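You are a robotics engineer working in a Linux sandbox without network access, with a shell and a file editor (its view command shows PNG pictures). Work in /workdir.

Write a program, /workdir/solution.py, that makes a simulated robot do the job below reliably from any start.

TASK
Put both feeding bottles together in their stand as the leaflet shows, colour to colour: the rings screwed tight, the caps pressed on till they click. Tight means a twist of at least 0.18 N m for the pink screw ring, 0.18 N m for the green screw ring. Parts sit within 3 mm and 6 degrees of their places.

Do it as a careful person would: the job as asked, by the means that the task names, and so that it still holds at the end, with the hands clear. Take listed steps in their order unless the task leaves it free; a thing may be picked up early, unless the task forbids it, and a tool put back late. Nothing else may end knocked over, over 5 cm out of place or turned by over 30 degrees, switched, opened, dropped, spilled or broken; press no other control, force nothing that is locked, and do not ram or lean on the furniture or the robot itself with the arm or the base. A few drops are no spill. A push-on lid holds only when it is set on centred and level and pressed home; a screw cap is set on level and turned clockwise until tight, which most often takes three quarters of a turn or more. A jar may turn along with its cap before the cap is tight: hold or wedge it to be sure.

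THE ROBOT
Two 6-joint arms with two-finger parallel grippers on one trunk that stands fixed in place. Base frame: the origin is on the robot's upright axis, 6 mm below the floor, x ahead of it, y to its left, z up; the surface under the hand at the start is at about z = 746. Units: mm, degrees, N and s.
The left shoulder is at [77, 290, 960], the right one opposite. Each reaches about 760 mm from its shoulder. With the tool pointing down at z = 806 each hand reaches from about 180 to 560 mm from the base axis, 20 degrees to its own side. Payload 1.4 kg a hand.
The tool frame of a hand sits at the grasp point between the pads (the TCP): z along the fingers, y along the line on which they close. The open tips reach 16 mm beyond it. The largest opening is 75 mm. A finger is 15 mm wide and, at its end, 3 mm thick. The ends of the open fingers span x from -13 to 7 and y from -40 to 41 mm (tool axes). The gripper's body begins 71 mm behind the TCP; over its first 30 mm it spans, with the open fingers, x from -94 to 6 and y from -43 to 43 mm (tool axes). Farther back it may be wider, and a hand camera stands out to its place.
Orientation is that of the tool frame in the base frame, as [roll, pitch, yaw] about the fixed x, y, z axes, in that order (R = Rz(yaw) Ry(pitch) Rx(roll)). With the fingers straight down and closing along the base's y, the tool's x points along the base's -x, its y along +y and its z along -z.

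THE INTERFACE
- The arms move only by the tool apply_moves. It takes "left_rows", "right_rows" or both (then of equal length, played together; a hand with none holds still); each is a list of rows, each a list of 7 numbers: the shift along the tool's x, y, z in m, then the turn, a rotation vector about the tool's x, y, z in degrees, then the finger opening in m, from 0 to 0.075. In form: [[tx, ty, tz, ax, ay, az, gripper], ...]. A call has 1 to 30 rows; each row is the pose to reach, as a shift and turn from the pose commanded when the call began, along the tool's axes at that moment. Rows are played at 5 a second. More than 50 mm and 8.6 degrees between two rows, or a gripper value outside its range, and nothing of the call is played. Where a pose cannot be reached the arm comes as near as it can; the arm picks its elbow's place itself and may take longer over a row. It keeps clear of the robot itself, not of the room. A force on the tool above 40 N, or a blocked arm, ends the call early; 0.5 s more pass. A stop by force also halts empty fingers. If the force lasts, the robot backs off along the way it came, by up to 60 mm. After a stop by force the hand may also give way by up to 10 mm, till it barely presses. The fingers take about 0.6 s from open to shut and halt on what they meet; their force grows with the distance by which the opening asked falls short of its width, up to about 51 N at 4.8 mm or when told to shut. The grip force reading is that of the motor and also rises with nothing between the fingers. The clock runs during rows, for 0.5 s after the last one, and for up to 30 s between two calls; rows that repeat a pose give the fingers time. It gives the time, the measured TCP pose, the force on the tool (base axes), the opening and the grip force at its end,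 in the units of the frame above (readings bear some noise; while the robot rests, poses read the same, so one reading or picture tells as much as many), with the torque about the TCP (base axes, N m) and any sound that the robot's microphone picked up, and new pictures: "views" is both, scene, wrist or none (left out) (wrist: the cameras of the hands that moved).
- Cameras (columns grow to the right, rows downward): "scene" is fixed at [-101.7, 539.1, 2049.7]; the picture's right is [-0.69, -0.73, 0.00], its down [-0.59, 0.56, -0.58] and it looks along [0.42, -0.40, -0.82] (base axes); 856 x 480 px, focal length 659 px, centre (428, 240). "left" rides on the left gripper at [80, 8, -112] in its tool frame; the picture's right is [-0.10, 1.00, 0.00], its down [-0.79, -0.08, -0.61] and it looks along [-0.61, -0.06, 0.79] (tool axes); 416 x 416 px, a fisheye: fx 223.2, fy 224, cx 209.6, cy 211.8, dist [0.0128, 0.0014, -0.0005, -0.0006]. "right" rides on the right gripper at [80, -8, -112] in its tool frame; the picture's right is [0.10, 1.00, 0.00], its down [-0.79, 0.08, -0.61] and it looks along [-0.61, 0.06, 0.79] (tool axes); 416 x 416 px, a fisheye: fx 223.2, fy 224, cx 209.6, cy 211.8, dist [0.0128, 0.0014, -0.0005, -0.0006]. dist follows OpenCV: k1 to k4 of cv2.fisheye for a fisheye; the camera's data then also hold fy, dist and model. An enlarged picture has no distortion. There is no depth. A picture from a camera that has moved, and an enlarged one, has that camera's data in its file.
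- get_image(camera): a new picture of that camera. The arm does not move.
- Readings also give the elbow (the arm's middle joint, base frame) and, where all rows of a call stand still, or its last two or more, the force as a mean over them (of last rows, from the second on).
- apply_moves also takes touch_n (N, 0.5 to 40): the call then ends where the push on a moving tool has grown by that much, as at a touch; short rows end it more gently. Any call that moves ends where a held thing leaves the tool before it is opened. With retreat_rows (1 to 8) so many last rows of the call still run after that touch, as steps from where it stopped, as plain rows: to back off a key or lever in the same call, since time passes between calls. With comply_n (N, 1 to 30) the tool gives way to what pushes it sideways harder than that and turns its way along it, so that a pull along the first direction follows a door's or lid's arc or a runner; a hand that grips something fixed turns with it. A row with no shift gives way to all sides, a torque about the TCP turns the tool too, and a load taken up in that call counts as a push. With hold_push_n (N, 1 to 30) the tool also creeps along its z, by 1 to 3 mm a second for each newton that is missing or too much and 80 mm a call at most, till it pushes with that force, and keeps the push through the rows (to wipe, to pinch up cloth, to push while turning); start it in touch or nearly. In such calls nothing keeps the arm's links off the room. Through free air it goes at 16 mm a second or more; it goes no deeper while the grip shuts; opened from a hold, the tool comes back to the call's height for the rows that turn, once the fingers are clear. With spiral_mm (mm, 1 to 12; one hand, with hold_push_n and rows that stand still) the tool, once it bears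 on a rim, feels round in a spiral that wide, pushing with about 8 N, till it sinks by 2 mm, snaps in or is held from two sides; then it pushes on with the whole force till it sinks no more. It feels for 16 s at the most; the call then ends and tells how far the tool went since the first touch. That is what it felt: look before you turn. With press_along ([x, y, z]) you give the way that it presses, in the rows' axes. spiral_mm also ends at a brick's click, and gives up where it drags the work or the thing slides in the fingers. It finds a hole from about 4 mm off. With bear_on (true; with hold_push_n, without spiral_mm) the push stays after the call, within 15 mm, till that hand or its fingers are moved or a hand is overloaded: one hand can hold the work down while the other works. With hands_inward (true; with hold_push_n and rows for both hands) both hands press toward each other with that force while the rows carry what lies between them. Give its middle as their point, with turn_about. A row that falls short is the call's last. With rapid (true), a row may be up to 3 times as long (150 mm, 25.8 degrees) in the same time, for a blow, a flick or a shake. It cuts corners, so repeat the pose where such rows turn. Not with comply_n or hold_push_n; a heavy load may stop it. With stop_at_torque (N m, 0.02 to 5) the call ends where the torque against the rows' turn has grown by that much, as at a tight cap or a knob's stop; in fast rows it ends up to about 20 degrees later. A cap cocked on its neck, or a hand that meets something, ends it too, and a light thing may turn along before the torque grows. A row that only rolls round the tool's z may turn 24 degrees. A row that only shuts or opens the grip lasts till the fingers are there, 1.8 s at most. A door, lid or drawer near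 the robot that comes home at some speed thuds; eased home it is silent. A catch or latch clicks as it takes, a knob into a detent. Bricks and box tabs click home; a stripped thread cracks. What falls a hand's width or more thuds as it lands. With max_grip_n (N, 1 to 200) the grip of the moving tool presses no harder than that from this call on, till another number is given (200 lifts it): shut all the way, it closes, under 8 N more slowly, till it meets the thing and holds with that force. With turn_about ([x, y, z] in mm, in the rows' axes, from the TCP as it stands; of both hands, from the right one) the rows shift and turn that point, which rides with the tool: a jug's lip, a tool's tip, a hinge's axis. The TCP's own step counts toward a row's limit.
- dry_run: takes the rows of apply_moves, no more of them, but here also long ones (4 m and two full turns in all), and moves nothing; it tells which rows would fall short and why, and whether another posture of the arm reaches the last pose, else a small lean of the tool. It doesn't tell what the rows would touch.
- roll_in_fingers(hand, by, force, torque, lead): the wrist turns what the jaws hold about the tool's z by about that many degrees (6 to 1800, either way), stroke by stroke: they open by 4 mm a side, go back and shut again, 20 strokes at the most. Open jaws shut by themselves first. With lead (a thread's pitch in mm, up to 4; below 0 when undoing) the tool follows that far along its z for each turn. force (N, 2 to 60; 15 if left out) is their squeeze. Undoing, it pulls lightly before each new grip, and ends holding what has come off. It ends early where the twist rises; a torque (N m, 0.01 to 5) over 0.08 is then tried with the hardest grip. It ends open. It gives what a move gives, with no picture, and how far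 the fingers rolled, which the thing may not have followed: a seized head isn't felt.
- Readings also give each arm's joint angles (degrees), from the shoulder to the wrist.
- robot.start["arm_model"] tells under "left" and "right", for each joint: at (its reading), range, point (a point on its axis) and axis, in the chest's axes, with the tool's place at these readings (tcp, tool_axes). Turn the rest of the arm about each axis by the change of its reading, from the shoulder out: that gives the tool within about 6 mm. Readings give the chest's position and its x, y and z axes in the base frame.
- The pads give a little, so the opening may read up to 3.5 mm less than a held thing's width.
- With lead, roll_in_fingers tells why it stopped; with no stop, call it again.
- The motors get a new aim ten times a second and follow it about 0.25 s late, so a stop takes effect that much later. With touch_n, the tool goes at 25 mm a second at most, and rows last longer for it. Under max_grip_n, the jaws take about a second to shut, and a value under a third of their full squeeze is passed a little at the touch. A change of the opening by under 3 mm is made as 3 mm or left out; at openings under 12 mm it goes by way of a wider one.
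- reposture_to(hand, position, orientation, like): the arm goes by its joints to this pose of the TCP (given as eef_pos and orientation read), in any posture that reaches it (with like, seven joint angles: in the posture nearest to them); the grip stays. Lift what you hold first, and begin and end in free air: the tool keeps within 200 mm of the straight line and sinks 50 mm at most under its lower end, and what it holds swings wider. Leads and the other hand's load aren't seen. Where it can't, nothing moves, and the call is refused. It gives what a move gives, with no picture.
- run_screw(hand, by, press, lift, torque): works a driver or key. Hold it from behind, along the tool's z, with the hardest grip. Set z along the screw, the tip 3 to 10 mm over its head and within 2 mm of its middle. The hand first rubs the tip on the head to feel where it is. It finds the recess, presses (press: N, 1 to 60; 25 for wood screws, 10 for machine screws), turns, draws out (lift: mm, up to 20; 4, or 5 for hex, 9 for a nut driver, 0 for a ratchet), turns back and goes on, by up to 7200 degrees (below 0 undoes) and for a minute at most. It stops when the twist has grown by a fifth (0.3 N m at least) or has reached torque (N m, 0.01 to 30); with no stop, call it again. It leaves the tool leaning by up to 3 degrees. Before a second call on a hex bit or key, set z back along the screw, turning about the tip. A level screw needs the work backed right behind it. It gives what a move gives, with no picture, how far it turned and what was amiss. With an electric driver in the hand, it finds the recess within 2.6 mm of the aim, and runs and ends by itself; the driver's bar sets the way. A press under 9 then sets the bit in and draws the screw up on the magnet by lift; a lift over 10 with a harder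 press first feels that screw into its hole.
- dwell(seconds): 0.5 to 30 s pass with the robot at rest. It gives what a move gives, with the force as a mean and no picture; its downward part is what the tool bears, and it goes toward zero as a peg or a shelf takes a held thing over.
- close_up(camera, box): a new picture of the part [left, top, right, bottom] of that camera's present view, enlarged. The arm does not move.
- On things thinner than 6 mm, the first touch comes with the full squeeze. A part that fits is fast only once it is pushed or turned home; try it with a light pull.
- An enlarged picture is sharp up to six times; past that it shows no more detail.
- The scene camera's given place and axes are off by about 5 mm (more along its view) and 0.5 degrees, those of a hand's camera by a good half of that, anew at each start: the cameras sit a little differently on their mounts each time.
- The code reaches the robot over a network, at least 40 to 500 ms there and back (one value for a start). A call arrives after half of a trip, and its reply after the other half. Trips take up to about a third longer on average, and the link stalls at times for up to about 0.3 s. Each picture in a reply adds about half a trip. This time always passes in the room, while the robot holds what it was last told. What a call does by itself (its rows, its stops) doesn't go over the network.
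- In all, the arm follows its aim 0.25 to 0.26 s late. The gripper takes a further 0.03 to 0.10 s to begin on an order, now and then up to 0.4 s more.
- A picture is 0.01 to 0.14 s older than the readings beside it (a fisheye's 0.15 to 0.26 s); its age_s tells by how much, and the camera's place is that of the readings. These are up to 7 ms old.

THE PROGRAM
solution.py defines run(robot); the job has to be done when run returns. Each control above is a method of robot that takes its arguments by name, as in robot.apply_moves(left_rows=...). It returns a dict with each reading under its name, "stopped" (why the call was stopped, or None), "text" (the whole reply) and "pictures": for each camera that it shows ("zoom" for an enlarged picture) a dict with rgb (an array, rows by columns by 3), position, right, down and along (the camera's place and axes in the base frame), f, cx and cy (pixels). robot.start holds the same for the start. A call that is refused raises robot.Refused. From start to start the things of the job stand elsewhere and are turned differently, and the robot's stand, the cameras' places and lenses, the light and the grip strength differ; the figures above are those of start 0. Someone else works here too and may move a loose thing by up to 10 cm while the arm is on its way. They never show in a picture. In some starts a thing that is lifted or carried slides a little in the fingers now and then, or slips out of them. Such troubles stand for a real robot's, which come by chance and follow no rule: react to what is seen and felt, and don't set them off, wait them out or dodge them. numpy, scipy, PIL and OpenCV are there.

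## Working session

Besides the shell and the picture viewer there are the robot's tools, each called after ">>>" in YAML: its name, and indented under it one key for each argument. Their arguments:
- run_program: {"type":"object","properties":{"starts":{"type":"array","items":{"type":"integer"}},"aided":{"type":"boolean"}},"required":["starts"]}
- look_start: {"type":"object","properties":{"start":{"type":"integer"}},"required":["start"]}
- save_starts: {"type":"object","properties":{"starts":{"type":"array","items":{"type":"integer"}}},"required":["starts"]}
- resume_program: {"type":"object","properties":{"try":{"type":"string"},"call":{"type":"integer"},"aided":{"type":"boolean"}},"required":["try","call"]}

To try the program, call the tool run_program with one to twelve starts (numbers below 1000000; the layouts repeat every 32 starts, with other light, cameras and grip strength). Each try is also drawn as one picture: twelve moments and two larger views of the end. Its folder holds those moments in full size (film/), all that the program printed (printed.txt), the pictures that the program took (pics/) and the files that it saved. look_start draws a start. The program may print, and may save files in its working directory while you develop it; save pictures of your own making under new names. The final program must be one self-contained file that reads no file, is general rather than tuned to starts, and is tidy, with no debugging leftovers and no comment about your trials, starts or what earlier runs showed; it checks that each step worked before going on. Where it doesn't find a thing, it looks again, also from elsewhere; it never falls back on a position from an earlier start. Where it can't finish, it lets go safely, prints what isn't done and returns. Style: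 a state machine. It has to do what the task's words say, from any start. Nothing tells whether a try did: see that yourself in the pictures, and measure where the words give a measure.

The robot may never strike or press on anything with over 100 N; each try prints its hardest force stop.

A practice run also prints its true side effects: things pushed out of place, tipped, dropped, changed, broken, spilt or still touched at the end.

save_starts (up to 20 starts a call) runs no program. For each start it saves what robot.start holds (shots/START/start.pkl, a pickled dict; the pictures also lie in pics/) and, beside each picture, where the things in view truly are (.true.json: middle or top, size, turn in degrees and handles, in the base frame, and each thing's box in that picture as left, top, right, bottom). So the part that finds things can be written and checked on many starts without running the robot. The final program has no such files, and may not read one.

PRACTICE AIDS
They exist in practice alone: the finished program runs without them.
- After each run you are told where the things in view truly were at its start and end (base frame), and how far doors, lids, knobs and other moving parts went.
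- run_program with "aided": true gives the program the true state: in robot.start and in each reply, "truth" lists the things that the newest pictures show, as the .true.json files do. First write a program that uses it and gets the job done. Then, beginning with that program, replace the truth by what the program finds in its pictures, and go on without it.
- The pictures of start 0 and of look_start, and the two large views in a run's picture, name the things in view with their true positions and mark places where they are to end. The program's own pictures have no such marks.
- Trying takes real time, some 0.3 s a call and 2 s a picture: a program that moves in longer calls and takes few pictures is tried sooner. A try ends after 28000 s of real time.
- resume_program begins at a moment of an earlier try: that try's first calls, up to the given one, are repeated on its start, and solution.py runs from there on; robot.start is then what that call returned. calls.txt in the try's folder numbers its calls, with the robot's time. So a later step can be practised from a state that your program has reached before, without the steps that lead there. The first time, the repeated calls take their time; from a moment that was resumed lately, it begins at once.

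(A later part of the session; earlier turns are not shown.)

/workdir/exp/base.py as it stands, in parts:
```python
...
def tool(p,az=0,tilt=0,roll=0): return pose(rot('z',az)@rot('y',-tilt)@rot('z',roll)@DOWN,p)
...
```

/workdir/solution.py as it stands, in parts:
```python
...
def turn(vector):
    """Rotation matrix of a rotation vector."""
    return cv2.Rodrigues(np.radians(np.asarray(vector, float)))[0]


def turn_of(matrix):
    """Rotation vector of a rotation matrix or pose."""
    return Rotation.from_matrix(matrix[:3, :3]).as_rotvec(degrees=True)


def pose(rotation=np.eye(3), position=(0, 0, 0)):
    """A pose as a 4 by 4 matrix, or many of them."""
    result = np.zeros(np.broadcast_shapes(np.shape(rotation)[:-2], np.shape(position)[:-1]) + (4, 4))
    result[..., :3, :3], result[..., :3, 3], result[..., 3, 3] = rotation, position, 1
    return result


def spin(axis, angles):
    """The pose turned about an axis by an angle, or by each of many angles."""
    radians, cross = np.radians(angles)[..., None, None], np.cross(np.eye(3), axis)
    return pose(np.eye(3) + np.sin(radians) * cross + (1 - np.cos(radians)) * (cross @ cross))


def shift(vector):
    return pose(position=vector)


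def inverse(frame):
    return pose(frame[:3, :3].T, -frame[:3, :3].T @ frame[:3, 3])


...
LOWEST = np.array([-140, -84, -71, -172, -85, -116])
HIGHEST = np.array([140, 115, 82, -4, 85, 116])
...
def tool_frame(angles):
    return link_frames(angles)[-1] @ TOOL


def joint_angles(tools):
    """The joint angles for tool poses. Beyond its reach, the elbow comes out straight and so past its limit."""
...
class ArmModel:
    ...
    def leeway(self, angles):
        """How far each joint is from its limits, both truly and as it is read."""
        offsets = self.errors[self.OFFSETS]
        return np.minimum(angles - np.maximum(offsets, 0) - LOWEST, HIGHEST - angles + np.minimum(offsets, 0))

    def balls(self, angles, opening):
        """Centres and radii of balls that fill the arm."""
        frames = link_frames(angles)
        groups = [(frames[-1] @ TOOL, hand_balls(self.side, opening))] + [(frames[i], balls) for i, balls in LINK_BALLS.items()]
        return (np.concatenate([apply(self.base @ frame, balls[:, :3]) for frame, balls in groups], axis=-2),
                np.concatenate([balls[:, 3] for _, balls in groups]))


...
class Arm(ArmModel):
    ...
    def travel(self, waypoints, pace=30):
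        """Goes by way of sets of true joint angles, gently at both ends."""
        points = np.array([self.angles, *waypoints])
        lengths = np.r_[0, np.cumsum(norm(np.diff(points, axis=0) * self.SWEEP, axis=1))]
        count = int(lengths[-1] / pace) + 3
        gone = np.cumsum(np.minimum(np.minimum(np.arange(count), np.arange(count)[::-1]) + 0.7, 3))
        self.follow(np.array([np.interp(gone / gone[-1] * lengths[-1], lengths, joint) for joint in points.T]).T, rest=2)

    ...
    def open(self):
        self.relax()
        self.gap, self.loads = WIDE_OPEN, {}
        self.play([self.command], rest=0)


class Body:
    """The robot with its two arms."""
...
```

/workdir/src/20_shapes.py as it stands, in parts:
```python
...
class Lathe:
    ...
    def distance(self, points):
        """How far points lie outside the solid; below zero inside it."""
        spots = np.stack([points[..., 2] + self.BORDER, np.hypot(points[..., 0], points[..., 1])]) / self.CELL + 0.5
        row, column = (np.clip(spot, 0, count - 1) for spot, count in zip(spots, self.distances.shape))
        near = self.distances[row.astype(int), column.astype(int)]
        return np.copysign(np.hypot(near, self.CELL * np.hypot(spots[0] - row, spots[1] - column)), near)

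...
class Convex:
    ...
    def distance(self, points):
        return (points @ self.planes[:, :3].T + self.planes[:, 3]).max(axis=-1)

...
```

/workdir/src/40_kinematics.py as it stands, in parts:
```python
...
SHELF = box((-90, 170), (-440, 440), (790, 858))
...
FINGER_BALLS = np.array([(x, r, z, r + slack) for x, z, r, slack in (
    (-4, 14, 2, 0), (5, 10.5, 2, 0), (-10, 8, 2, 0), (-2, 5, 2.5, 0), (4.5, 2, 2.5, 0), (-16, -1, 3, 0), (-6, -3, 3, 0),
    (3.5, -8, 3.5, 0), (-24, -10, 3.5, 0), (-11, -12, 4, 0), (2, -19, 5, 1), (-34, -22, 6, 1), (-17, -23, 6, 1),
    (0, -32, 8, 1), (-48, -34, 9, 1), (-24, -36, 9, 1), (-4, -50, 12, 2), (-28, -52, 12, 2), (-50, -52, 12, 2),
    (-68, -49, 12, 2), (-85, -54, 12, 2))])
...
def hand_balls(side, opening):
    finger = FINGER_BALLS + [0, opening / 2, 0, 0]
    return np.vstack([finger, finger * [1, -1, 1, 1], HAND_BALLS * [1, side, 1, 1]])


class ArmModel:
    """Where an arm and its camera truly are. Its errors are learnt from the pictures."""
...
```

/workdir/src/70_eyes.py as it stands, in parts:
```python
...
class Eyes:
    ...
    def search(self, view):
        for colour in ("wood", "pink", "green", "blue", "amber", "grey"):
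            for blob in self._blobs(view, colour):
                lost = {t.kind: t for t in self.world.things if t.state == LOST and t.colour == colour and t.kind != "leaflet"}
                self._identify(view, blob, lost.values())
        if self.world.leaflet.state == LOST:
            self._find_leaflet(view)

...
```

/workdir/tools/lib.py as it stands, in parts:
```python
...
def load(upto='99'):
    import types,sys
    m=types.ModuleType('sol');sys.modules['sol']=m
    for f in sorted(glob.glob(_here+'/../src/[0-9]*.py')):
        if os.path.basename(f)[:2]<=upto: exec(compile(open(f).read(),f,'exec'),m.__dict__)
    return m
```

View /workdir/start0/pics/000_scene.png

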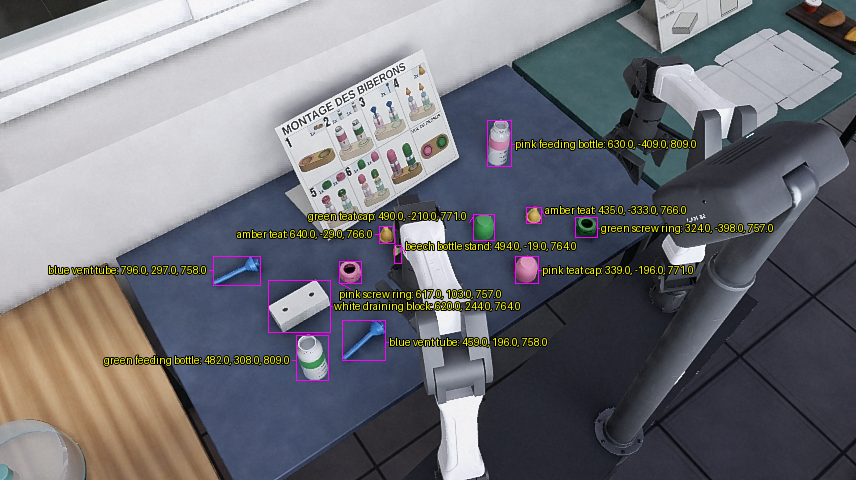

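View /workdir/view/lay.png

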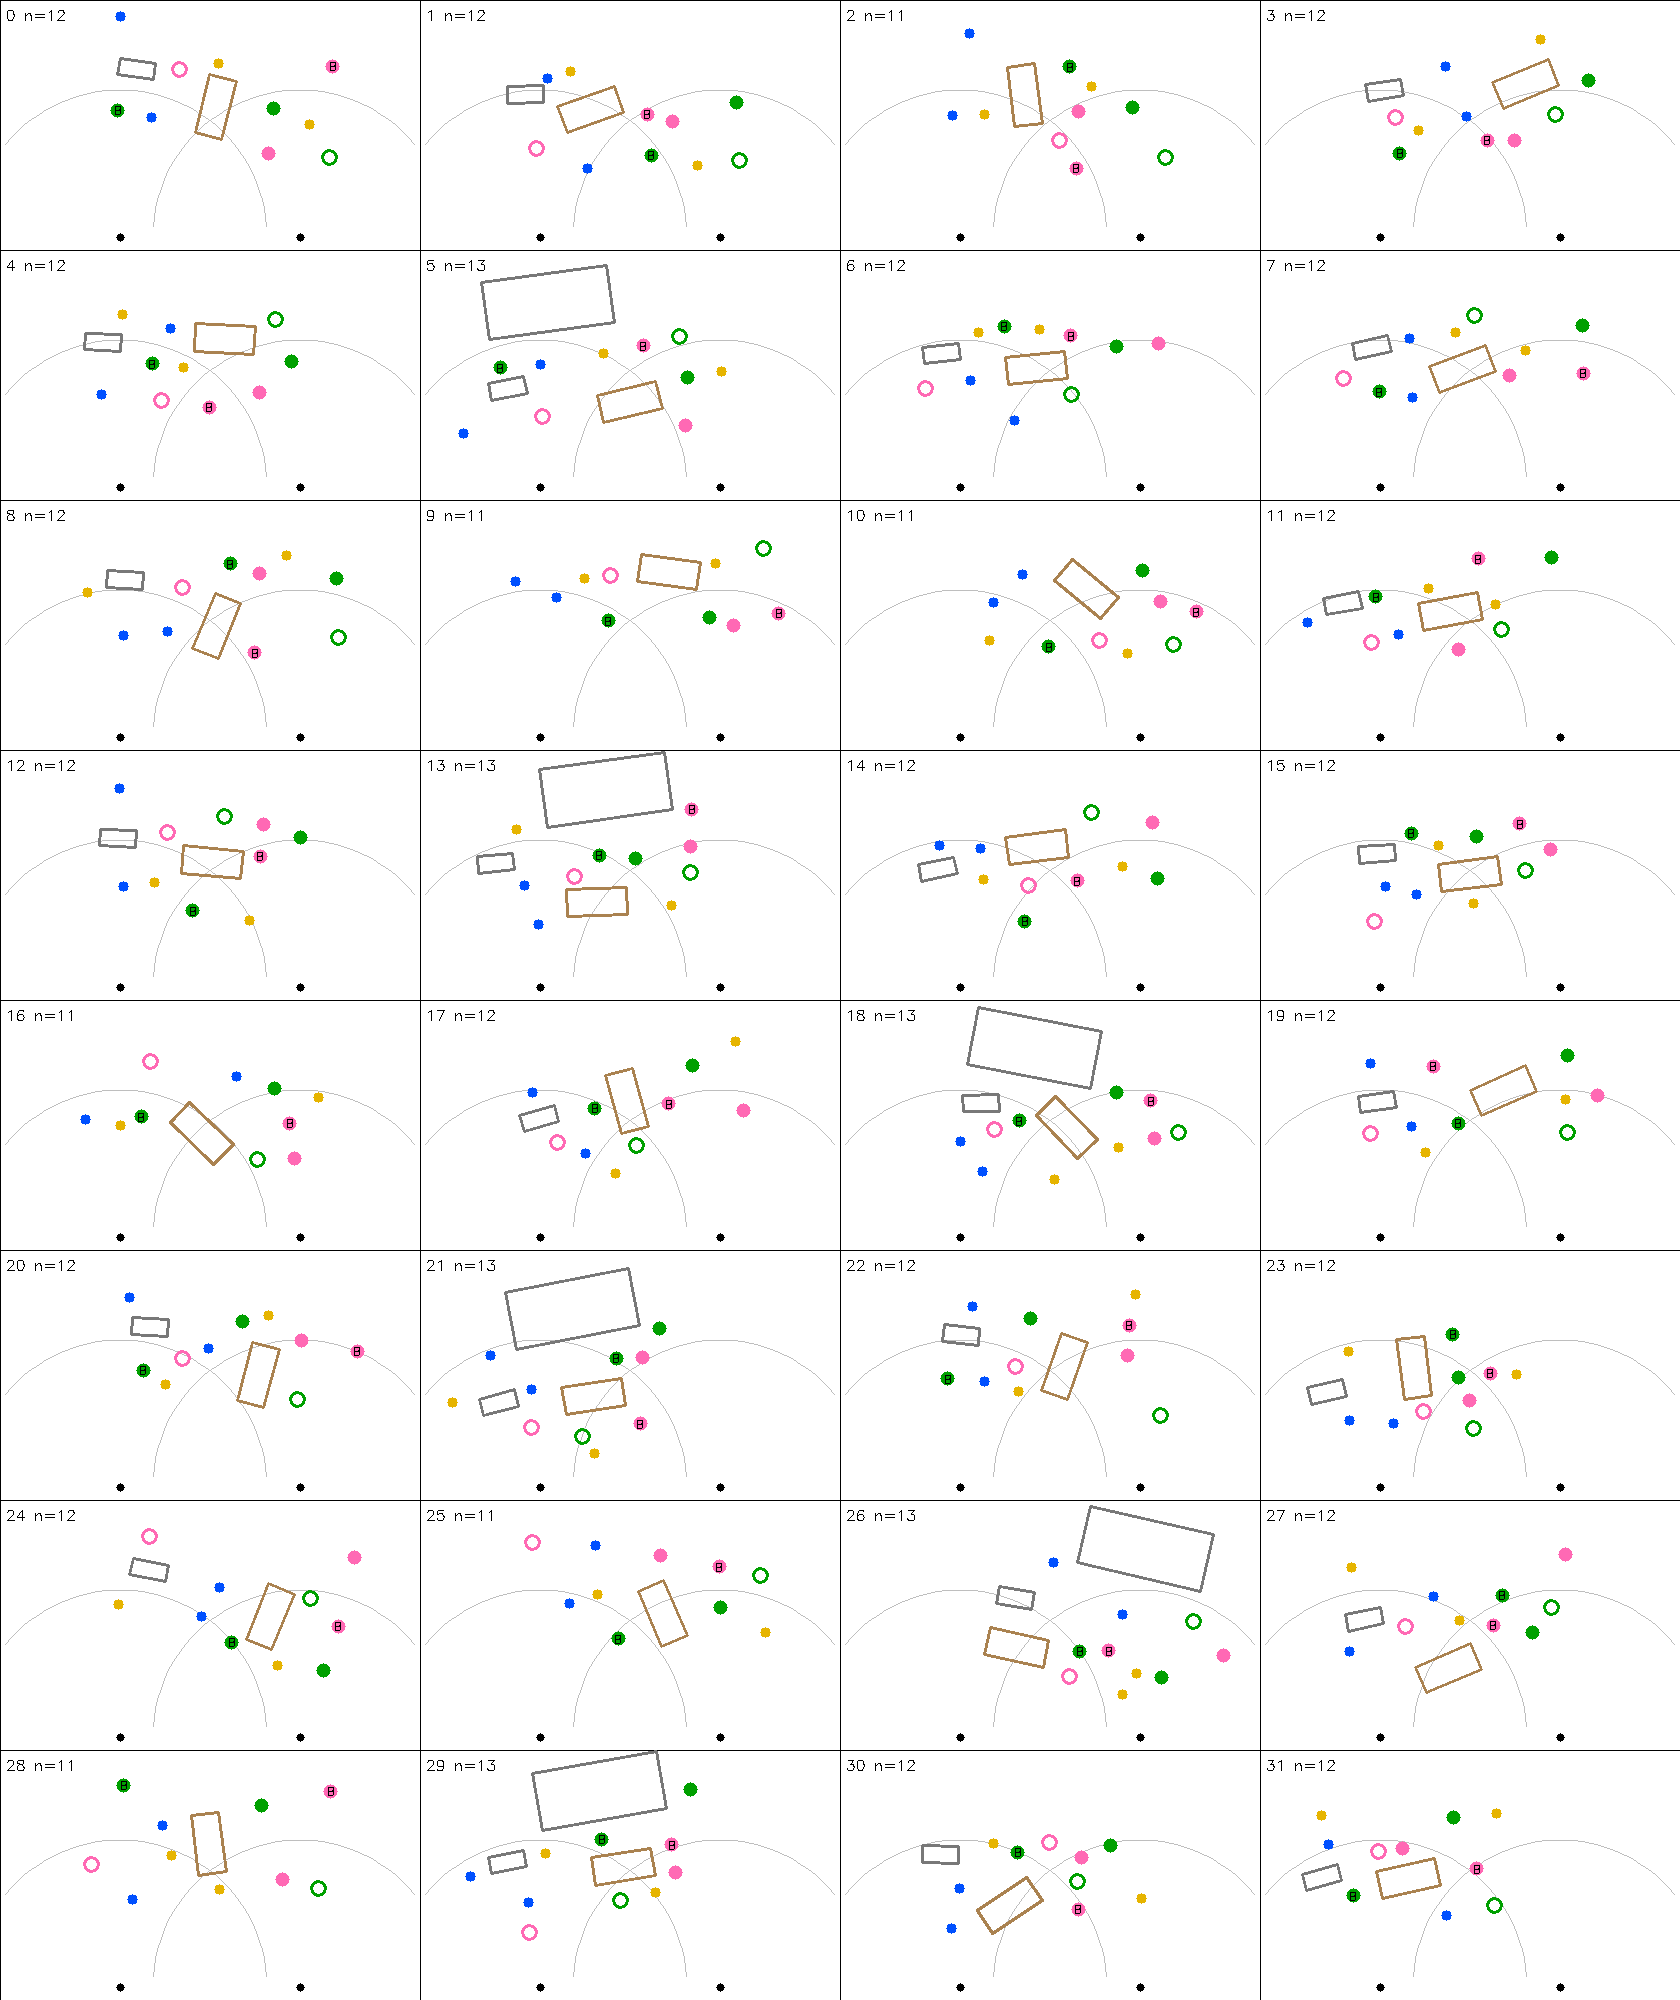

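```bash
cd /workdir && cat exp/b2.py && cat exp/e13.py && cat exp/e12.py
```

```text
import sys;sys.path.insert(0,'/workdir/tools');sys.path.insert(0,'/workdir/exp')
import ba3,sol as S,campose
ST=os.getcwd().split('start')[-1].split('_')[0]
CAL=pickle.load(open('/workdir/runs/007_start%s/cal.pkl'%ST,'rb'))
W0=np.array([.4,1.7,1.1,1.3,.95,.8])
ARMS=[]
class A:
    def __init__(s,x,h):
        ARMS.append(s)
        s.x,s.h=x,h;s.c=ik(h,x.T(h));s.dir=np.zeros(6);s.tint=None;s.K=np.array([[.45,2.1,1.4,1.3,1,.9],[.45,1.6,1,1.4,1.1,.9]])
        if os.path.exists('/workdir/exp/state.pkl') and x.r['time_s']>0:
            s.c,s.dir,x.g[h]=pickle.load(open('/workdir/exp/state.pkl','rb')).get((ST,h,x.r['time_s']),(s.c,s.dir,x.g[h]))
    def note(s):
        f='/workdir/exp/state.pkl';d=pickle.load(open(f,'rb')) if os.path.exists(f) else {}
        d.update({(ST,a.h,s.x.r['time_s']):(a.c,a.dir,s.x.g[a.h]) for a in ARMS});pickle.dump(d,open(f,'wb'))
    def q(s): return ik(s.h,s.x.T(s.h))
    def T(s): return ba3.model(s.h,CAL[s.h][0],s.q(),s.dir)
    def ik(s,T):
        G=T.copy()
        for _ in range(4): q=ik(s.h,G);G=fk(s.h,q)@inv(ba3.model(s.h,CAL[s.h][0],q,s.dir))@T
        if not ok(s.h,G): print('UNREACHABLE',ik(s.h,G))
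        return ik(s.h,G)
    def play(s,cs,hold=2,**k):
        out=[]
        for a,b in zip([s.c]+cs,cs):
            d=inv(fk(s.h,a))@fk(s.h,b);n=int(max(np.linalg.norm(d[:3,3])/45,np.linalg.norm(rv(d))/8))+1;out+=[a+(b-a)*(i+1)/n for i in range(n)]
        cs=out
        D=[inv(fk(s.h,s.c))@fk(s.h,c) for c in cs];rows=[[*map(float,d[:3,3]/1000),*map(float,rv(d)),s.x.g[s.h]/1000] for d in D]
        q=s.q();r=s.x.call('apply_moves',**{s.h+'_rows':rows+rows[-1:]*hold},**k);s.c=s.q() if r['stopped'] else cs[-1];d=s.q()-q;s.dir=np.clip(s.dir+d/.12,-1,1);s.note()
        ex=[l for l in r['text'].split('\n') if not l.startswith(('left_','right_','time_s','chest','left joints allow','right joints allow','picture'))]
        ex=[l for l in ex if not l.startswith('stops so far')]
        if ex: print('  !!',len(s.x.log)-1,ex)
        if 'out of reach' in r['text']: sync(s)
        return r
    def go(s,T,line=True,mm=25,deg=5.5,hold=2,**k):
        T0=s.T();q0=s.q();q1=s.ik(T);d=S.step_between(T0,T)
        n=int(min(27,max(np.linalg.norm(d[:3])/mm,np.linalg.norm(d[3:])/deg,abs(q1-q0).max()/5.5)+1))
        qs=[q0]+[s.ik(S.nudged(T0,d*i/n)) if line else q0+(q1-q0)*i/n for i in range(1,n+1)];lead=s.c-q0;cs=[]
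        for a,b in zip(qs,qs[1:]):
            f=np.clip(abs(b-a)/.1,0,1);lead=lead*(1-f)+f*np.sign(b-a)*W0*.85;cs.append(b+lead)
        return s.play(cs,hold,**k)
    def settle(s,T,n=12,v=False,tol=.8):
        import itertools
        Wt=np.array([1,1,.5,.6,.6,.3])
        for i in range(n+1):
            e=S.step_between(s.T(),T);q=s.q();J=np.radians(jac(s.h,q))*np.r_[[1000]*3,[57.3]*3][:,None]*Wt[:,None]
            if np.linalg.norm(e*Wt)<tol or i==n: break
            best=None
            for m in itertools.product((0,1),repeat=6):
                m=np.array(m)
                if not m.any(): continue
                Jm=J*m;nn=(Jm**2).sum(0);dq=np.linalg.solve(Jm.T@Jm+np.diag(.02*nn+1e-6),Jm.T@(e*Wt))
                cost=((Jm@dq-e*Wt)**2).sum()+(nn*(.02*dq**2+(.05*W0)**2)).sum()
                if best is None or cost<best[0]: best=cost,dq,m
            _,dq,m=best;sg=np.sign(dq)*m;k=(sg>0).astype(int);ix=np.arange(6)
            rest=np.where(m,q+dq+sg*W0*.3,q+np.clip(s.c-q,-.5*W0,.5*W0));peak=np.where(m,q+dq+sg*s.K[k,ix],rest)
            s.play([rest,peak,peak,rest],0);d=s.q()-q
            s.K[k,ix]=np.clip(s.K[k,ix]+.7*sg*(dq-d),.5*W0,2*W0)
            if v: print('   e',e,'dq',dq,'got',d)
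        print(len(s.x.log)-1,'settled',i,e,*(s.K if v else ()))
    def put(s,T,v=False,**k): s.go(T,**k);s.settle(T,v=v)
    def push(s,M,n=3,hold=2,**k):
        "move the command by a room motion given as function of share"
        C=ba3.model(s.h,CAL[s.h][0],s.c,s.dir);r=s.play([s.ik(M((i+1)/n)@C) for i in range(n)],hold,**k);s.show();return r
    def show(s):
        r=s.x.r;h=s.h;print(len(s.x.log)-1,h,'p',s.T()[:3,3],'lead',s.c-s.q(),'F',r[h+'_wrist_force'],'M',r[h+'_torque'],'g',r[h+'_grip_width'],r[h+'_gripper_force'])
    def grip(s,g,n=1,**k): s.x.g[s.h]=g;s.play([s.c],n-1,**k);s.show()
    def snap(s,P=None,mm=60,scene=False):
        c=s.x.call('get_image',camera=s.h)['pictures'][s.h];P=s.T()[:3,3] if P is None else P
        r=zoom(s.x,s.h,c,P,mm)
        if scene: zoom(s.x,'scene',SC,P,scene)
        return r
SC=pickle.load(open('/workdir/shots/%s/start.pkl'%ST,'rb'))['pictures']['scene']
def truth(x,*names,cam='scene'):
    tr=things(x.call('get_image',camera=cam));out=[t for n in names for t in tr if n in t['name']]
    print('   T',len(x.log)-1,[(t['name'],t['centre'],t['yaw'],t['tilt']) for t in out]);return out
def up(d): return pose(np.eye(3),[0,0,d])
def spin(c,a,dz=0): return lambda f:up(dz*f)@S.about(np.array(c,float),[0,0,a*f])
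def look(s,kind,col,G,spread=(4,4,4,4,4,4),mm=None,sq=None):
    sh=S.SHAPES[kind] if sq is None else S.Squashed(S.SHAPES[kind],sq);c=s.x.call('get_image',camera=s.h)['pictures'][s.h]
    if s.tint is None: s.tint=campose.tint(pickle.load(open('/workdir/shots/%s/start.pkl'%ST,'rb'))['pictures'][s.h]['rgb'])
    r=zoom(s.x,s.h,c,S.apply(G,sh.middle),mm or sh.size+20);pic=S.Picture(r['pictures']['zoom'],s.T()@CAL[s.h][1],s.tint)
    f=S.fit_shape(pic,sh,col,G,spread);cv2.imwrite(f'z{len(s.x.log)-1:03d}_{s.h}.png',campose.draw(pic,[f],1))
    print('   look',kind,f.pose[:3,3],f.pose[:3,2]*57.3,'%.2f %.2f'%(f.support,f.seen));return f.pose
def upr(p): return pose(np.eye(3),p)
def margin(h,T):
    q=ik(h,T);return min((q-LO).min(),(HI-q).min()) if ok(h,T) else -1
def best(h,Ts): 
    T=max(Ts,key=lambda T:margin(h,T));print('  margin',margin(h,T),ik(h,T));return T

def sync(s):
    q=s.q();T=fk(s.h,q);r=s.x.call('reposture_to',hand=s.h,position=list(map(float,T[:3,3])),orientation=list(map(float,Rot.from_matrix(T[:3,:3]).as_euler('xyz',degrees=True))),like=s.x.r[s.h+'_joint angles']);s.c=q
KP=np.radians([80,80,80,10,10,10])
def work(s,Ts,w,hold=1,**k):
    qs=[s.q()]+[s.ik(T) for T in Ts];cs=[]
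    for a,b in zip(qs,qs[1:]): cs.append(b+np.clip((b-a)/.3,-1,1)*W0*.7+jac(s.h,b).T@w/KP)
    s.play(cs,hold,**k);s.show()
def brief(x,*names):
    tr=things(x.r);print('      ',[(t['centre'],t['yaw'],t['tilt']) for n in names for t in tr if n in t['name']])
def main(x):
    L,R=A(x,'left'),A(x,'right');z0=739;x.call('get_image',camera='right')
    R.go(tool([430,-60,925],33,8,105));R.go(tool([430,-60,970],33,30,60));R.snap([442,-58,880]);brief(x,'green screw','green feed','stand')
    tr=[t for t in things(x.r) if 'green screw' in t['name']][0]['centre'];seat=np.array(tr)+[0,0,4.5]
    t=np.array([562,-20,z0]);g=tool([0,0,24],0,35)
    G=best('right',[pose(rot('z',azim('right',t)),t)@g]);R.go(up(210)@G,line=False);R.put(up(90)@G);P=look(R,'cap','green',upr(t))
    G=pose(rot('z',azim('right',t)+35),[*P[:2,3],z0])@tool([0,0,24],0,42);g=tool([0,0,24],0,42);R.put(up(90)@G);R.put(G);R.snap()
    R.grip(0);R.go(up(210)@G);P=look(R,'cap','green',R.T()@inv(g),sq=.93);brief(x,'green teat');print(R.T()@inv(g))
    H=best('right',[pose(rot('z',y),seat)@g for y in range(0,360,5)])
    R.put(up(55)@H,line=False);P=look(R,'ring','green',upr(seat-[0,0,16.2]),(2,2,2,1,1,1))
    R.put(up(14)@H);R.snap(seat)
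    for d in (8,2): R.go(up(d)@H,mm=3);R.show();brief(x,'green teat','green screw','green feed')
    for f in (4,8,12,16,20,24,28,32): work(R,[R.T()],[0,0,-f,0,0,0]);brief(x,'green teat','green screw','green feed')
    R.snap(seat);work(R,[R.T()],[0,0,0,0,0,0]);R.grip(70);R.go(up(60)@R.T());R.snap(seat,90);brief(x,'green teat','green screw','green feed')
def main(x):
    L,R=A(x,'left'),A(x,'right');x.call('get_image',camera='right')
    work(R,[R.T()],np.zeros(6));H=R.T();print(R.q())
    R.go(up(36)@H,mm=8);brief(x,'green screw','green feed','stand')
    H=tool([375,-75,948],36,0,0);R.go(pose(R.T()[:3,:3],H[:3,3]));R.put(H,line=False);brief(x,'green screw','green feed','stand');print(R.q())
    b=np.array([t for t in things(x.r) if 'green feed' in t['name']][0]['centre'])
    G=tool(b-[0,0,10],-50,70);L.go(G@upr([0,0,-70]),line=False);L.put(G@upr([0,0,-50]));L.put(G);L.grip(0);R.snap(scene=200);x.call('get_image',camera='right')
    for i in range(13):
        R.play([R.c-np.eye(6)[5]*k*2 for k in (1,2,3,4)],hold=3);print(R.q()[5].round(1),(R.c-R.q())[5].round(1),x.r['right_torque'][2],x.r['left_torque'][2],end='');brief(x,'green screw','green feed')
```

```bash
cd /workdir && cat runs/022*/printed.txt | tail -22 | cut -c1-220; grep -rh "would meet\|out of reach" runs/*/printed.txt | cut -c1-420 | head -5
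cat > exp/p1.py <<'EOF'
def run(robot):
    body = Body(robot); L, R = body.arms
    rng = np.random.default_rng(0); out = []
    def lookout(arm, bearing, o, height, tilt, roll=0, lean=0):
        return joint_angles(spin(Z, bearing * arm.side) @ shift((o, 0, height)) @ spin(Y, 180 - tilt) @ spin(X, lean * arm.side) @ spin(Z, roll * arm.side))
    def probe(arm, q, tag):
        path = arm.command + (1 - np.linspace(1, 0, 31)[1:, None] ** 1.5) * (q - arm.command)
        rows = [np.r_[m[:3, 3] / 1000, turn_of(m), .075].tolist() for m in inverse(tool_frame(arm.command)) @ tool_frame(path)]
        try: r = robot.dry_run(**{arm.name + '_rows': rows})
        except robot.Refused as e: r = {'text': 'REFUSED ' + str(e)}
        out.append((tag, path, L.readings, L.command, r['text']))
    for arm in body.arms: arm.travel([lookout(arm, 45, 270, 50, 10)])
    R.travel([lookout(R, 0, 380, 0, 35)])
    n = 0
    while n < 160:
        q = rng.uniform(LOWEST + 1, HIGHEST - 1); q[0] = rng.uniform(-50, 80); T = R.shoulder @ tool_frame(q)
        if 750 < T[2, 3] < 1100 and T[0, 3] > 190 and T[2, 2] < .2: n += 1; probe(R, q, 'self')
    R.travel([lookout(R, 0, 330, 50, 25)])
    L.travel([lookout(L, -40, 480, -70, 65)])
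    C, S = L.balls(L.readings, 75); n = 0
    while n < 120:
        T = shift(L.tool[:3, 3] + rng.normal(size=3) * 45 + [0, -30, 60]) @ pose(turn(rng.normal(size=3) * [15, 15, 0] + [30, -10, 0])) @ spin(Z, rng.uniform(-180, 180)) @ spin(Y, 180)
        q = joint_angles(inverse(R.shoulder) @ T)
        if R.leeway(q).min() > 5: n += 1; probe(R, q, 'other')
    pickle.dump(out, open('probe.pkl', 'wb'))
EOF
cat src/*.py dev/hooks.py exp/p1.py > solution.py
```

```text
40 right p [441.81 -58.64 904.84] lead [ 0.24  1.37  1.34 -1.85 -0.67 -0.86] F [-0.3, -1.4, 3.3] M [-0.05, 0.11, 0.06] g 48.8 54.2
       [([443.0, -57.0, 905.0], 128.0, 1), ([442.0, -57.0, 873.0], -89.0, 0), ([442.0, -58.0, 810.0], 37.0, 0)]
41 right p [440.21 -59.44 903.63] lead [-0.01  1.3   0.88  2.34 -0.69 -0.06] F [0.6, -0.5, 3.0] M [0.07, -0.01, 0.06] g 48.8 53.5
       [([441.0, -58.0, 904.0], 128.0, 2), ([441.0, -58.0, 873.0], -89.0, 0), ([441.0, -58.0, 810.0], 37.0, 0)]
42 right p [439.   -59.79 902.21] lead [-0.03  2.39  1.93  5.31 -1.26 -0.11] F [-0.2, -0.5, 6.1] M [0.2, -0.16, 0.06] g 48.8 54.2
       [([441.0, -58.0, 903.0], 128.0, 2), ([441.0, -58.0, 872.0], -89.0, 0), ([441.0, -58.0, 810.0], 37.0, 0)]
43 right p [437.09 -60.57 900.59] lead [-0.05  3.75  2.82  7.88 -1.79 -0.1 ] F [2.3, 1.4, 9.6] M [0.11, 0.07, 0.06] g 48.8 54.0
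       [([441.0, -58.0, 903.0], 128.0, 2), ([441.0, -59.0, 872.0], -89.0, 0), ([441.0, -59.0, 810.0], 37.0, 0)]
44 right p [436.04 -60.9  898.59] lead [ 0.14  4.79  3.83 10.74 -2.64 -0.23] F [2.7, 1.3, 14.8] M [0.04, 0.15, -0.05] g 49.0 54.8
       [([441.0, -58.0, 902.0], 128.0, 2), ([440.0, -59.0, 872.0], -89.0, 0), ([441.0, -59.0, 810.0], 36.0, 0)]
  !! 45 ['heard: snap']
45 right p [434.32 -62.15 895.43] lead [-0.16  6.08  4.52 13.52 -3.09 -0.27] F [0.3, -0.5, 18.6] M [0.12, -0.07, 0.07] g 49.0 53.9
       [([441.0, -58.0, 902.0], 128.0, 1), ([441.0, -59.0, 872.0], -89.0, 0), ([441.0, -59.0, 810.0], 36.0, 0)]
46 right p [433.03 -62.32 891.37] lead [-0.05  6.89  5.84 15.74 -4.04 -0.36] F [3.2, 1.2, 23.3] M [0.13, -0.05, 0.02] g 49.0 53.6
       [([441.0, -58.0, 902.0], 128.0, 1), ([441.0, -59.0, 872.0], -89.0, 0), ([441.0, -59.0, 810.0], 36.0, 0)]
47 right p [432.66 -62.3  889.63] lead [-0.02  8.3   6.93 17.85 -4.65 -0.38] F [1.1, -0.2, 26.2] M [0.23, -0.12, 0.03] g 49.0 54.1
       [([441.0, -58.0, 902.0], 128.0, 1), ([441.0, -59.0, 872.0], -89.0, 0), ([441.0, -59.0, 810.0], 36.0, 0)]
48 right p [431.53 -62.41 888.27] lead [ 0.2   9.71  7.65 20.4  -5.37 -0.32] F [-1.6, 0.3, 29.0] M [0.29, -0.22, 0.01] g 49.0 53.9
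       [([441.0, -58.0, 902.0], 128.0, 1), ([441.0, -59.0, 872.0], -89.0, 0), ([441.0, -59.0, 810.0], 36.0, 0)]
51 right p [439.02 -58.41 901.55] lead [-0.    1.13  0.69  1.05  0.23 -0.14] F [1.9, 0.6, 2.9] M [-0.07, 0.05, -0.07] g 49.0 54.0
52 right p [436.81 -59.69 898.64] lead [-0.01  1.12  0.23  1.03  0.26 -0.12] F [2.5, 1.3, 0.6] M [0.01, -0.07, -0.02] g 69.8 0.0
       [([441.0, -58.0, 902.0], 128.0, 0), ([441.0, -58.0, 872.0], -89.0, 0), ([441.0, -58.0, 810.0], 37.0, 0)]
1 right p [ 162.2 -576.5 1024.9] err [12.2 23.5 -5.1] [-1.32 -0.18  8.1 ] F [-2.4, 8.0, -6.1] M [-0.12, -0.02, 0.12] g 74.9 0.1  ['right hand out of reach, approached as far as the arm can: row 11 (row 11: joint 4 at its end (1 is at the shoulder); short by 26.0 mm and 7.0 degrees)']
1 right p [ 162.4 -581.8 1023.7] err [12.4 18.2 -6.3] [-1.43  0.11  7.69] F [-2.7, 7.4, -4.4] M [-0.1, -0.01, 0.13] g 75.1 0.0  ['right hand out of reach, approached as far as the arm can: row 11 (row 11: joint 4 at its end (1 is at the shoulder); short by 23.0 mm and 7.0 degrees)']
  !! 20 None ['right hand out of reach, approached as far as the arm can: row 4 (row 4: joint 4 at its end (1 is at the shoulder); short by 13.0 mm and 0.0 degrees)']
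  !! 49 None ['right hand out of reach, approached as far as the arm can: row 2 (row 2: the arm is stretched; short by 11.0 mm and 1.0 degrees)']
  !! 51 None ['right hand out of reach, approached as far as the arm can: row 4 (row 4: the arm is stretched; short by 9.0 mm and 1.0 degrees)']
```

>>> run_program:
  starts: [7]

```text
start 7: the program ran to its end; ended at 89 s after 286 calls; force stops 0; side effects: none; picture: runs/024_start7/film.png
truly, at the start (base frame, mm): beech bottle stand middle [453.0, 24.0, 758.0], turned 111.0 degrees; pink feeding bottle middle [439.0, -378.0, 803.0], turned -124.0 degrees; blue vent tube middle [556.0, 202.0, 752.0], turned 1.0 degrees; amber teat middle [514.0, -185.0, 760.0], turned 10.0 degrees; green feeding bottle middle [378.0, 303.0, 803.0], turned 113.0 degrees; blue vent tube middle [359.0, 191.0, 752.0], turned 47.0 degrees; amber teat middle [575.0, 48.0, 760.0], turned -119.0 degrees; pink screw ring middle [423.0, 421.0, 752.0], turned 122.0 degrees; pink teat cap middle [433.0, -132.0, 765.0], turned -169.0 degrees; green screw ring middle [632.0, -15.0, 752.0], turned -61.0 degrees; green teat cap middle [597.0, -375.0, 765.0], turned 131.0 degrees; white draining block middle [525.0, 328.0, 758.0], turned -77.0 degrees
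truly, at the end (base frame, mm): beech bottle stand middle [453.0, 24.0, 758.0], turned 111.0 degrees; pink feeding bottle middle [439.0, -378.0, 803.0], turned -124.0 degrees; blue vent tube middle [556.0, 202.0, 752.0], turned 1.0 degrees; amber teat middle [514.0, -185.0, 760.0], turned 10.0 degrees; green feeding bottle middle [378.0, 303.0, 803.0], turned 113.0 degrees; blue vent tube middle [359.0, 191.0, 752.0], turned 47.0 degrees; amber teat middle [575.0, 48.0, 760.0], turned -119.0 degrees; pink screw ring middle [423.0, 421.0, 752.0], turned 122.0 degrees; pink teat cap middle [433.0, -132.0, 765.0], turned -169.0 degrees; green screw ring middle [632.0, -15.0, 752.0], turned -61.0 degrees; green teat cap middle [597.0, -375.0, 765.0], turned 131.0 degrees; leaflet middle [791.0, 29.0, 873.0], turned -76.0 degrees; white draining block middle [525.0, 328.0, 758.0], turned -77.0 degrees
```

```bash
cd /workdir && cat > tools/probe.py <<'EOF'
import sys,pickle,re,collections;sys.path.insert(0,'tools');import lib;S=lib.load();from sol import *
np.set_printoptions(suppress=True,precision=0,linewidth=200)
out=pickle.load(open('runs/024_start7/probe.pkl','rb'))
seen=set()
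for o in out:
    k=re.sub(r'[-\d., ]+',' ',o[-1])
    if k not in seen: seen.add(k);print(o[0],o[-1][:500])
EOF
python3 tools/probe.py | head -40
```

```text
self every row is in reach
self right hand would fall short: row 20, 21, 22, 23, 24, 25, 26, 27, 28, 29, 30 (row 20: the arm would meet the robot's body; short by 5.0 mm and 8.0 degrees; no clear posture reaches the last pose from here)
self right hand would fall short: row 28, 29, 30 (row 28: the arm would meet the robot's body; short by 4.0 mm and 2.0 degrees; no clear posture reaches the last pose from here; it does with the tool turned by [-2.0, 7.0, 13.0] degrees about the base axes)
other right hand would fall short: row 25, 26, 27, 28, 29, 30 (row 25: the arm would meet the other arm; short by 4.0 mm and 1.0 degrees; no clear posture reaches the last pose from here; it does with the tool turned by [13.0, 7.0, 2.0] degrees about the base axes)
other right hand would fall short: row 22, 23, 24, 25, 26, 27, 28, 29, 30 (row 22: the arm would meet the other arm; short by 7.0 mm and 1.0 degrees; no clear posture reaches the last pose from here)
```

```bash
cd /workdir && cat > tools/probe.py <<'EOF'
import sys,pickle,re,collections;sys.path.insert(0,'tools');import lib;S=lib.load();from sol import *
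np.set_printoptions(suppress=True,precision=0,linewidth=200)
out=pickle.load(open('runs/024_start7/probe.pkl','rb'))
L,R=ArmModel('left'),ArmModel('right');L.base=L.shoulder;R.base=R.shoulder
nh=len(hand_balls(1,75));print(nh,len(FINGER_BALLS))
oks=[];oko=[]
for tag,path,ql,qc,text in out:
    m=re.search(r'\(row (\d+): (.*?);',text);k=int(m[1])-1 if m else 29
    c,r=R.balls(path[k],75);C,Rr=L.balls(qc,75)
    D=cdist(c,C)-r[:,None]-Rr;i,j=np.unravel_index(D.argmin(),D.shape)
    sh=SHELF.distance(c[:nh])-r[:nh];own=cdist(c[:nh],c[nh:nh+11])-r[:nh,None]-r[nh:nh+11];own[59:62]=999
    base=np.hypot(*(c[:nh,:2]-[60,-300]).T)-r[:nh]
    if tag=='self':
        if m: print(m[2][-12:],path[k],'shelf %.0f own %.0f base %.0f z %.0f'%(sh.min(),own.min(),base.min(),c[base.argmin(),2]),np.unravel_index(own.argmin(),own.shape),c[c[:nh,0].argmin()], 'other %.0f'%D.min())
        else: oks.append((sh.min(),own.min(),base.min(),(c[:nh,0]-r[:nh]).min()))
    elif m: print(m[2][-9:],k,'%.0f'%D.min(),i,j,end=' | ')
    else: oko.append((D.min(),i,j))
print();print(np.sort(np.array(oks),axis=0)[:8].T);print(np.array(sorted(oko))[:25].T)
EOF
python3 tools/probe.py | head -60
```

```text
75 21
robot's body [ 57.  50.  34. -25. -52.  42.] shelf -17 own 48 base 131 z 795 (np.int64(62), np.int64(10)) [ 169. -173.  803.] other 294
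robot's body [  -0.   55.   72. -148.   60. -100.] shelf 11 own 31 base 130 z 816 (np.int64(63), np.int64(10)) [ 193. -190.  910.] other 444
robot's body [ 71.  61.  -0. -66. -79.  57.] shelf -15 own 13 base 342 z 932 (np.int64(69), np.int64(9)) [190. 110. 832.] other 150
robot's body [  21.   57.   68. -167.  -77.  109.] shelf 38 own 10 base 161 z 922 (np.int64(69), np.int64(9)) [ 226. -298.  922.] other 464
robot's body [-28.  10.  58. -47.  35. -73.] shelf -20 own 56 base 95 z 844 (np.int64(62), np.int64(10)) [ 164. -332.  844.] other 513
robot's body [ -7.  38.  50. -46.  56. -79.] shelf -16 own 37 base 106 z 821 (np.int64(63), np.int64(10)) [ 168. -248.  821.] other 436
robot's body [ 62.  50.  -5. -31. -47. -55.] shelf -11 own 66 base 300 z 845 (np.int64(50), np.int64(10)) [164.   4. 832.] other 194
robot's body [ 65.  78.  15. -19. -64.  18.] shelf 8 own 39 base 161 z 695 (np.int64(69), np.int64(8)) [160. -66. 746.] other 235
robot's body [   5.   54.   64. -148.  -59.   49.] shelf -16 own 40 base 122 z 820 (np.int64(62), np.int64(10)) [ 159. -384.  818.] other 506
robot's body [ -47.   56.   56. -117.   73.  -70.] shelf -8 own 21 base 148 z 878 (np.int64(63), np.int64(10)) [ 197. -460.  788.] other 525
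other arm 24 -15 11 49 | other arm 21 -34 16 48 | other arm 26 7 20 87 | other arm 23 -21 20 87 | other arm 28 -22 5 50 | other arm 29 -41 48 49 | other arm 24 -32 42 41 | other arm 27 -28 42 56 | other arm 22 -26 64 45 | other arm 23 -34 19 49 | other arm 27 -45 20 59 | other arm 19 -12 49 87 | other arm 27 -38 45 48 | other arm 24 -30 41 59 | other arm 19 -31 59 41 | other arm 24 -25 50 38 | 
[[ -5.   5.   5.   7.  13.  14.  16.  19.]
 [ -7.  -3.  -1.   5.   7.   9.  10.  22.]
 [-12. -11.  56.  60.  60.  61.  66.  68.]
 [ 30.  32.  65.  81.  84.  92.  96.  98.]]
[[-32. -31. -31. -30. -29. -29. -28. -28. -27. -26. -26. -25. -23. -23. -22. -20. -20. -19. -19. -18. -16. -14. -14. -14. -14.]
 [ 17.  42.  50.  48.  14.  15.  20.  42.  48.  20.  45.  33.  48.  66.  19.   7.  12.  50.  16.   4.  13.  16.  14.  72.  26.]
 [ 47.  48.  48.  49.  48.  50.  49.  49.  41.  48.  41.  48.  50.  40.  50.  49.  48.  41.  49.  50.  57.  87.  40.  41.  40.]]
```

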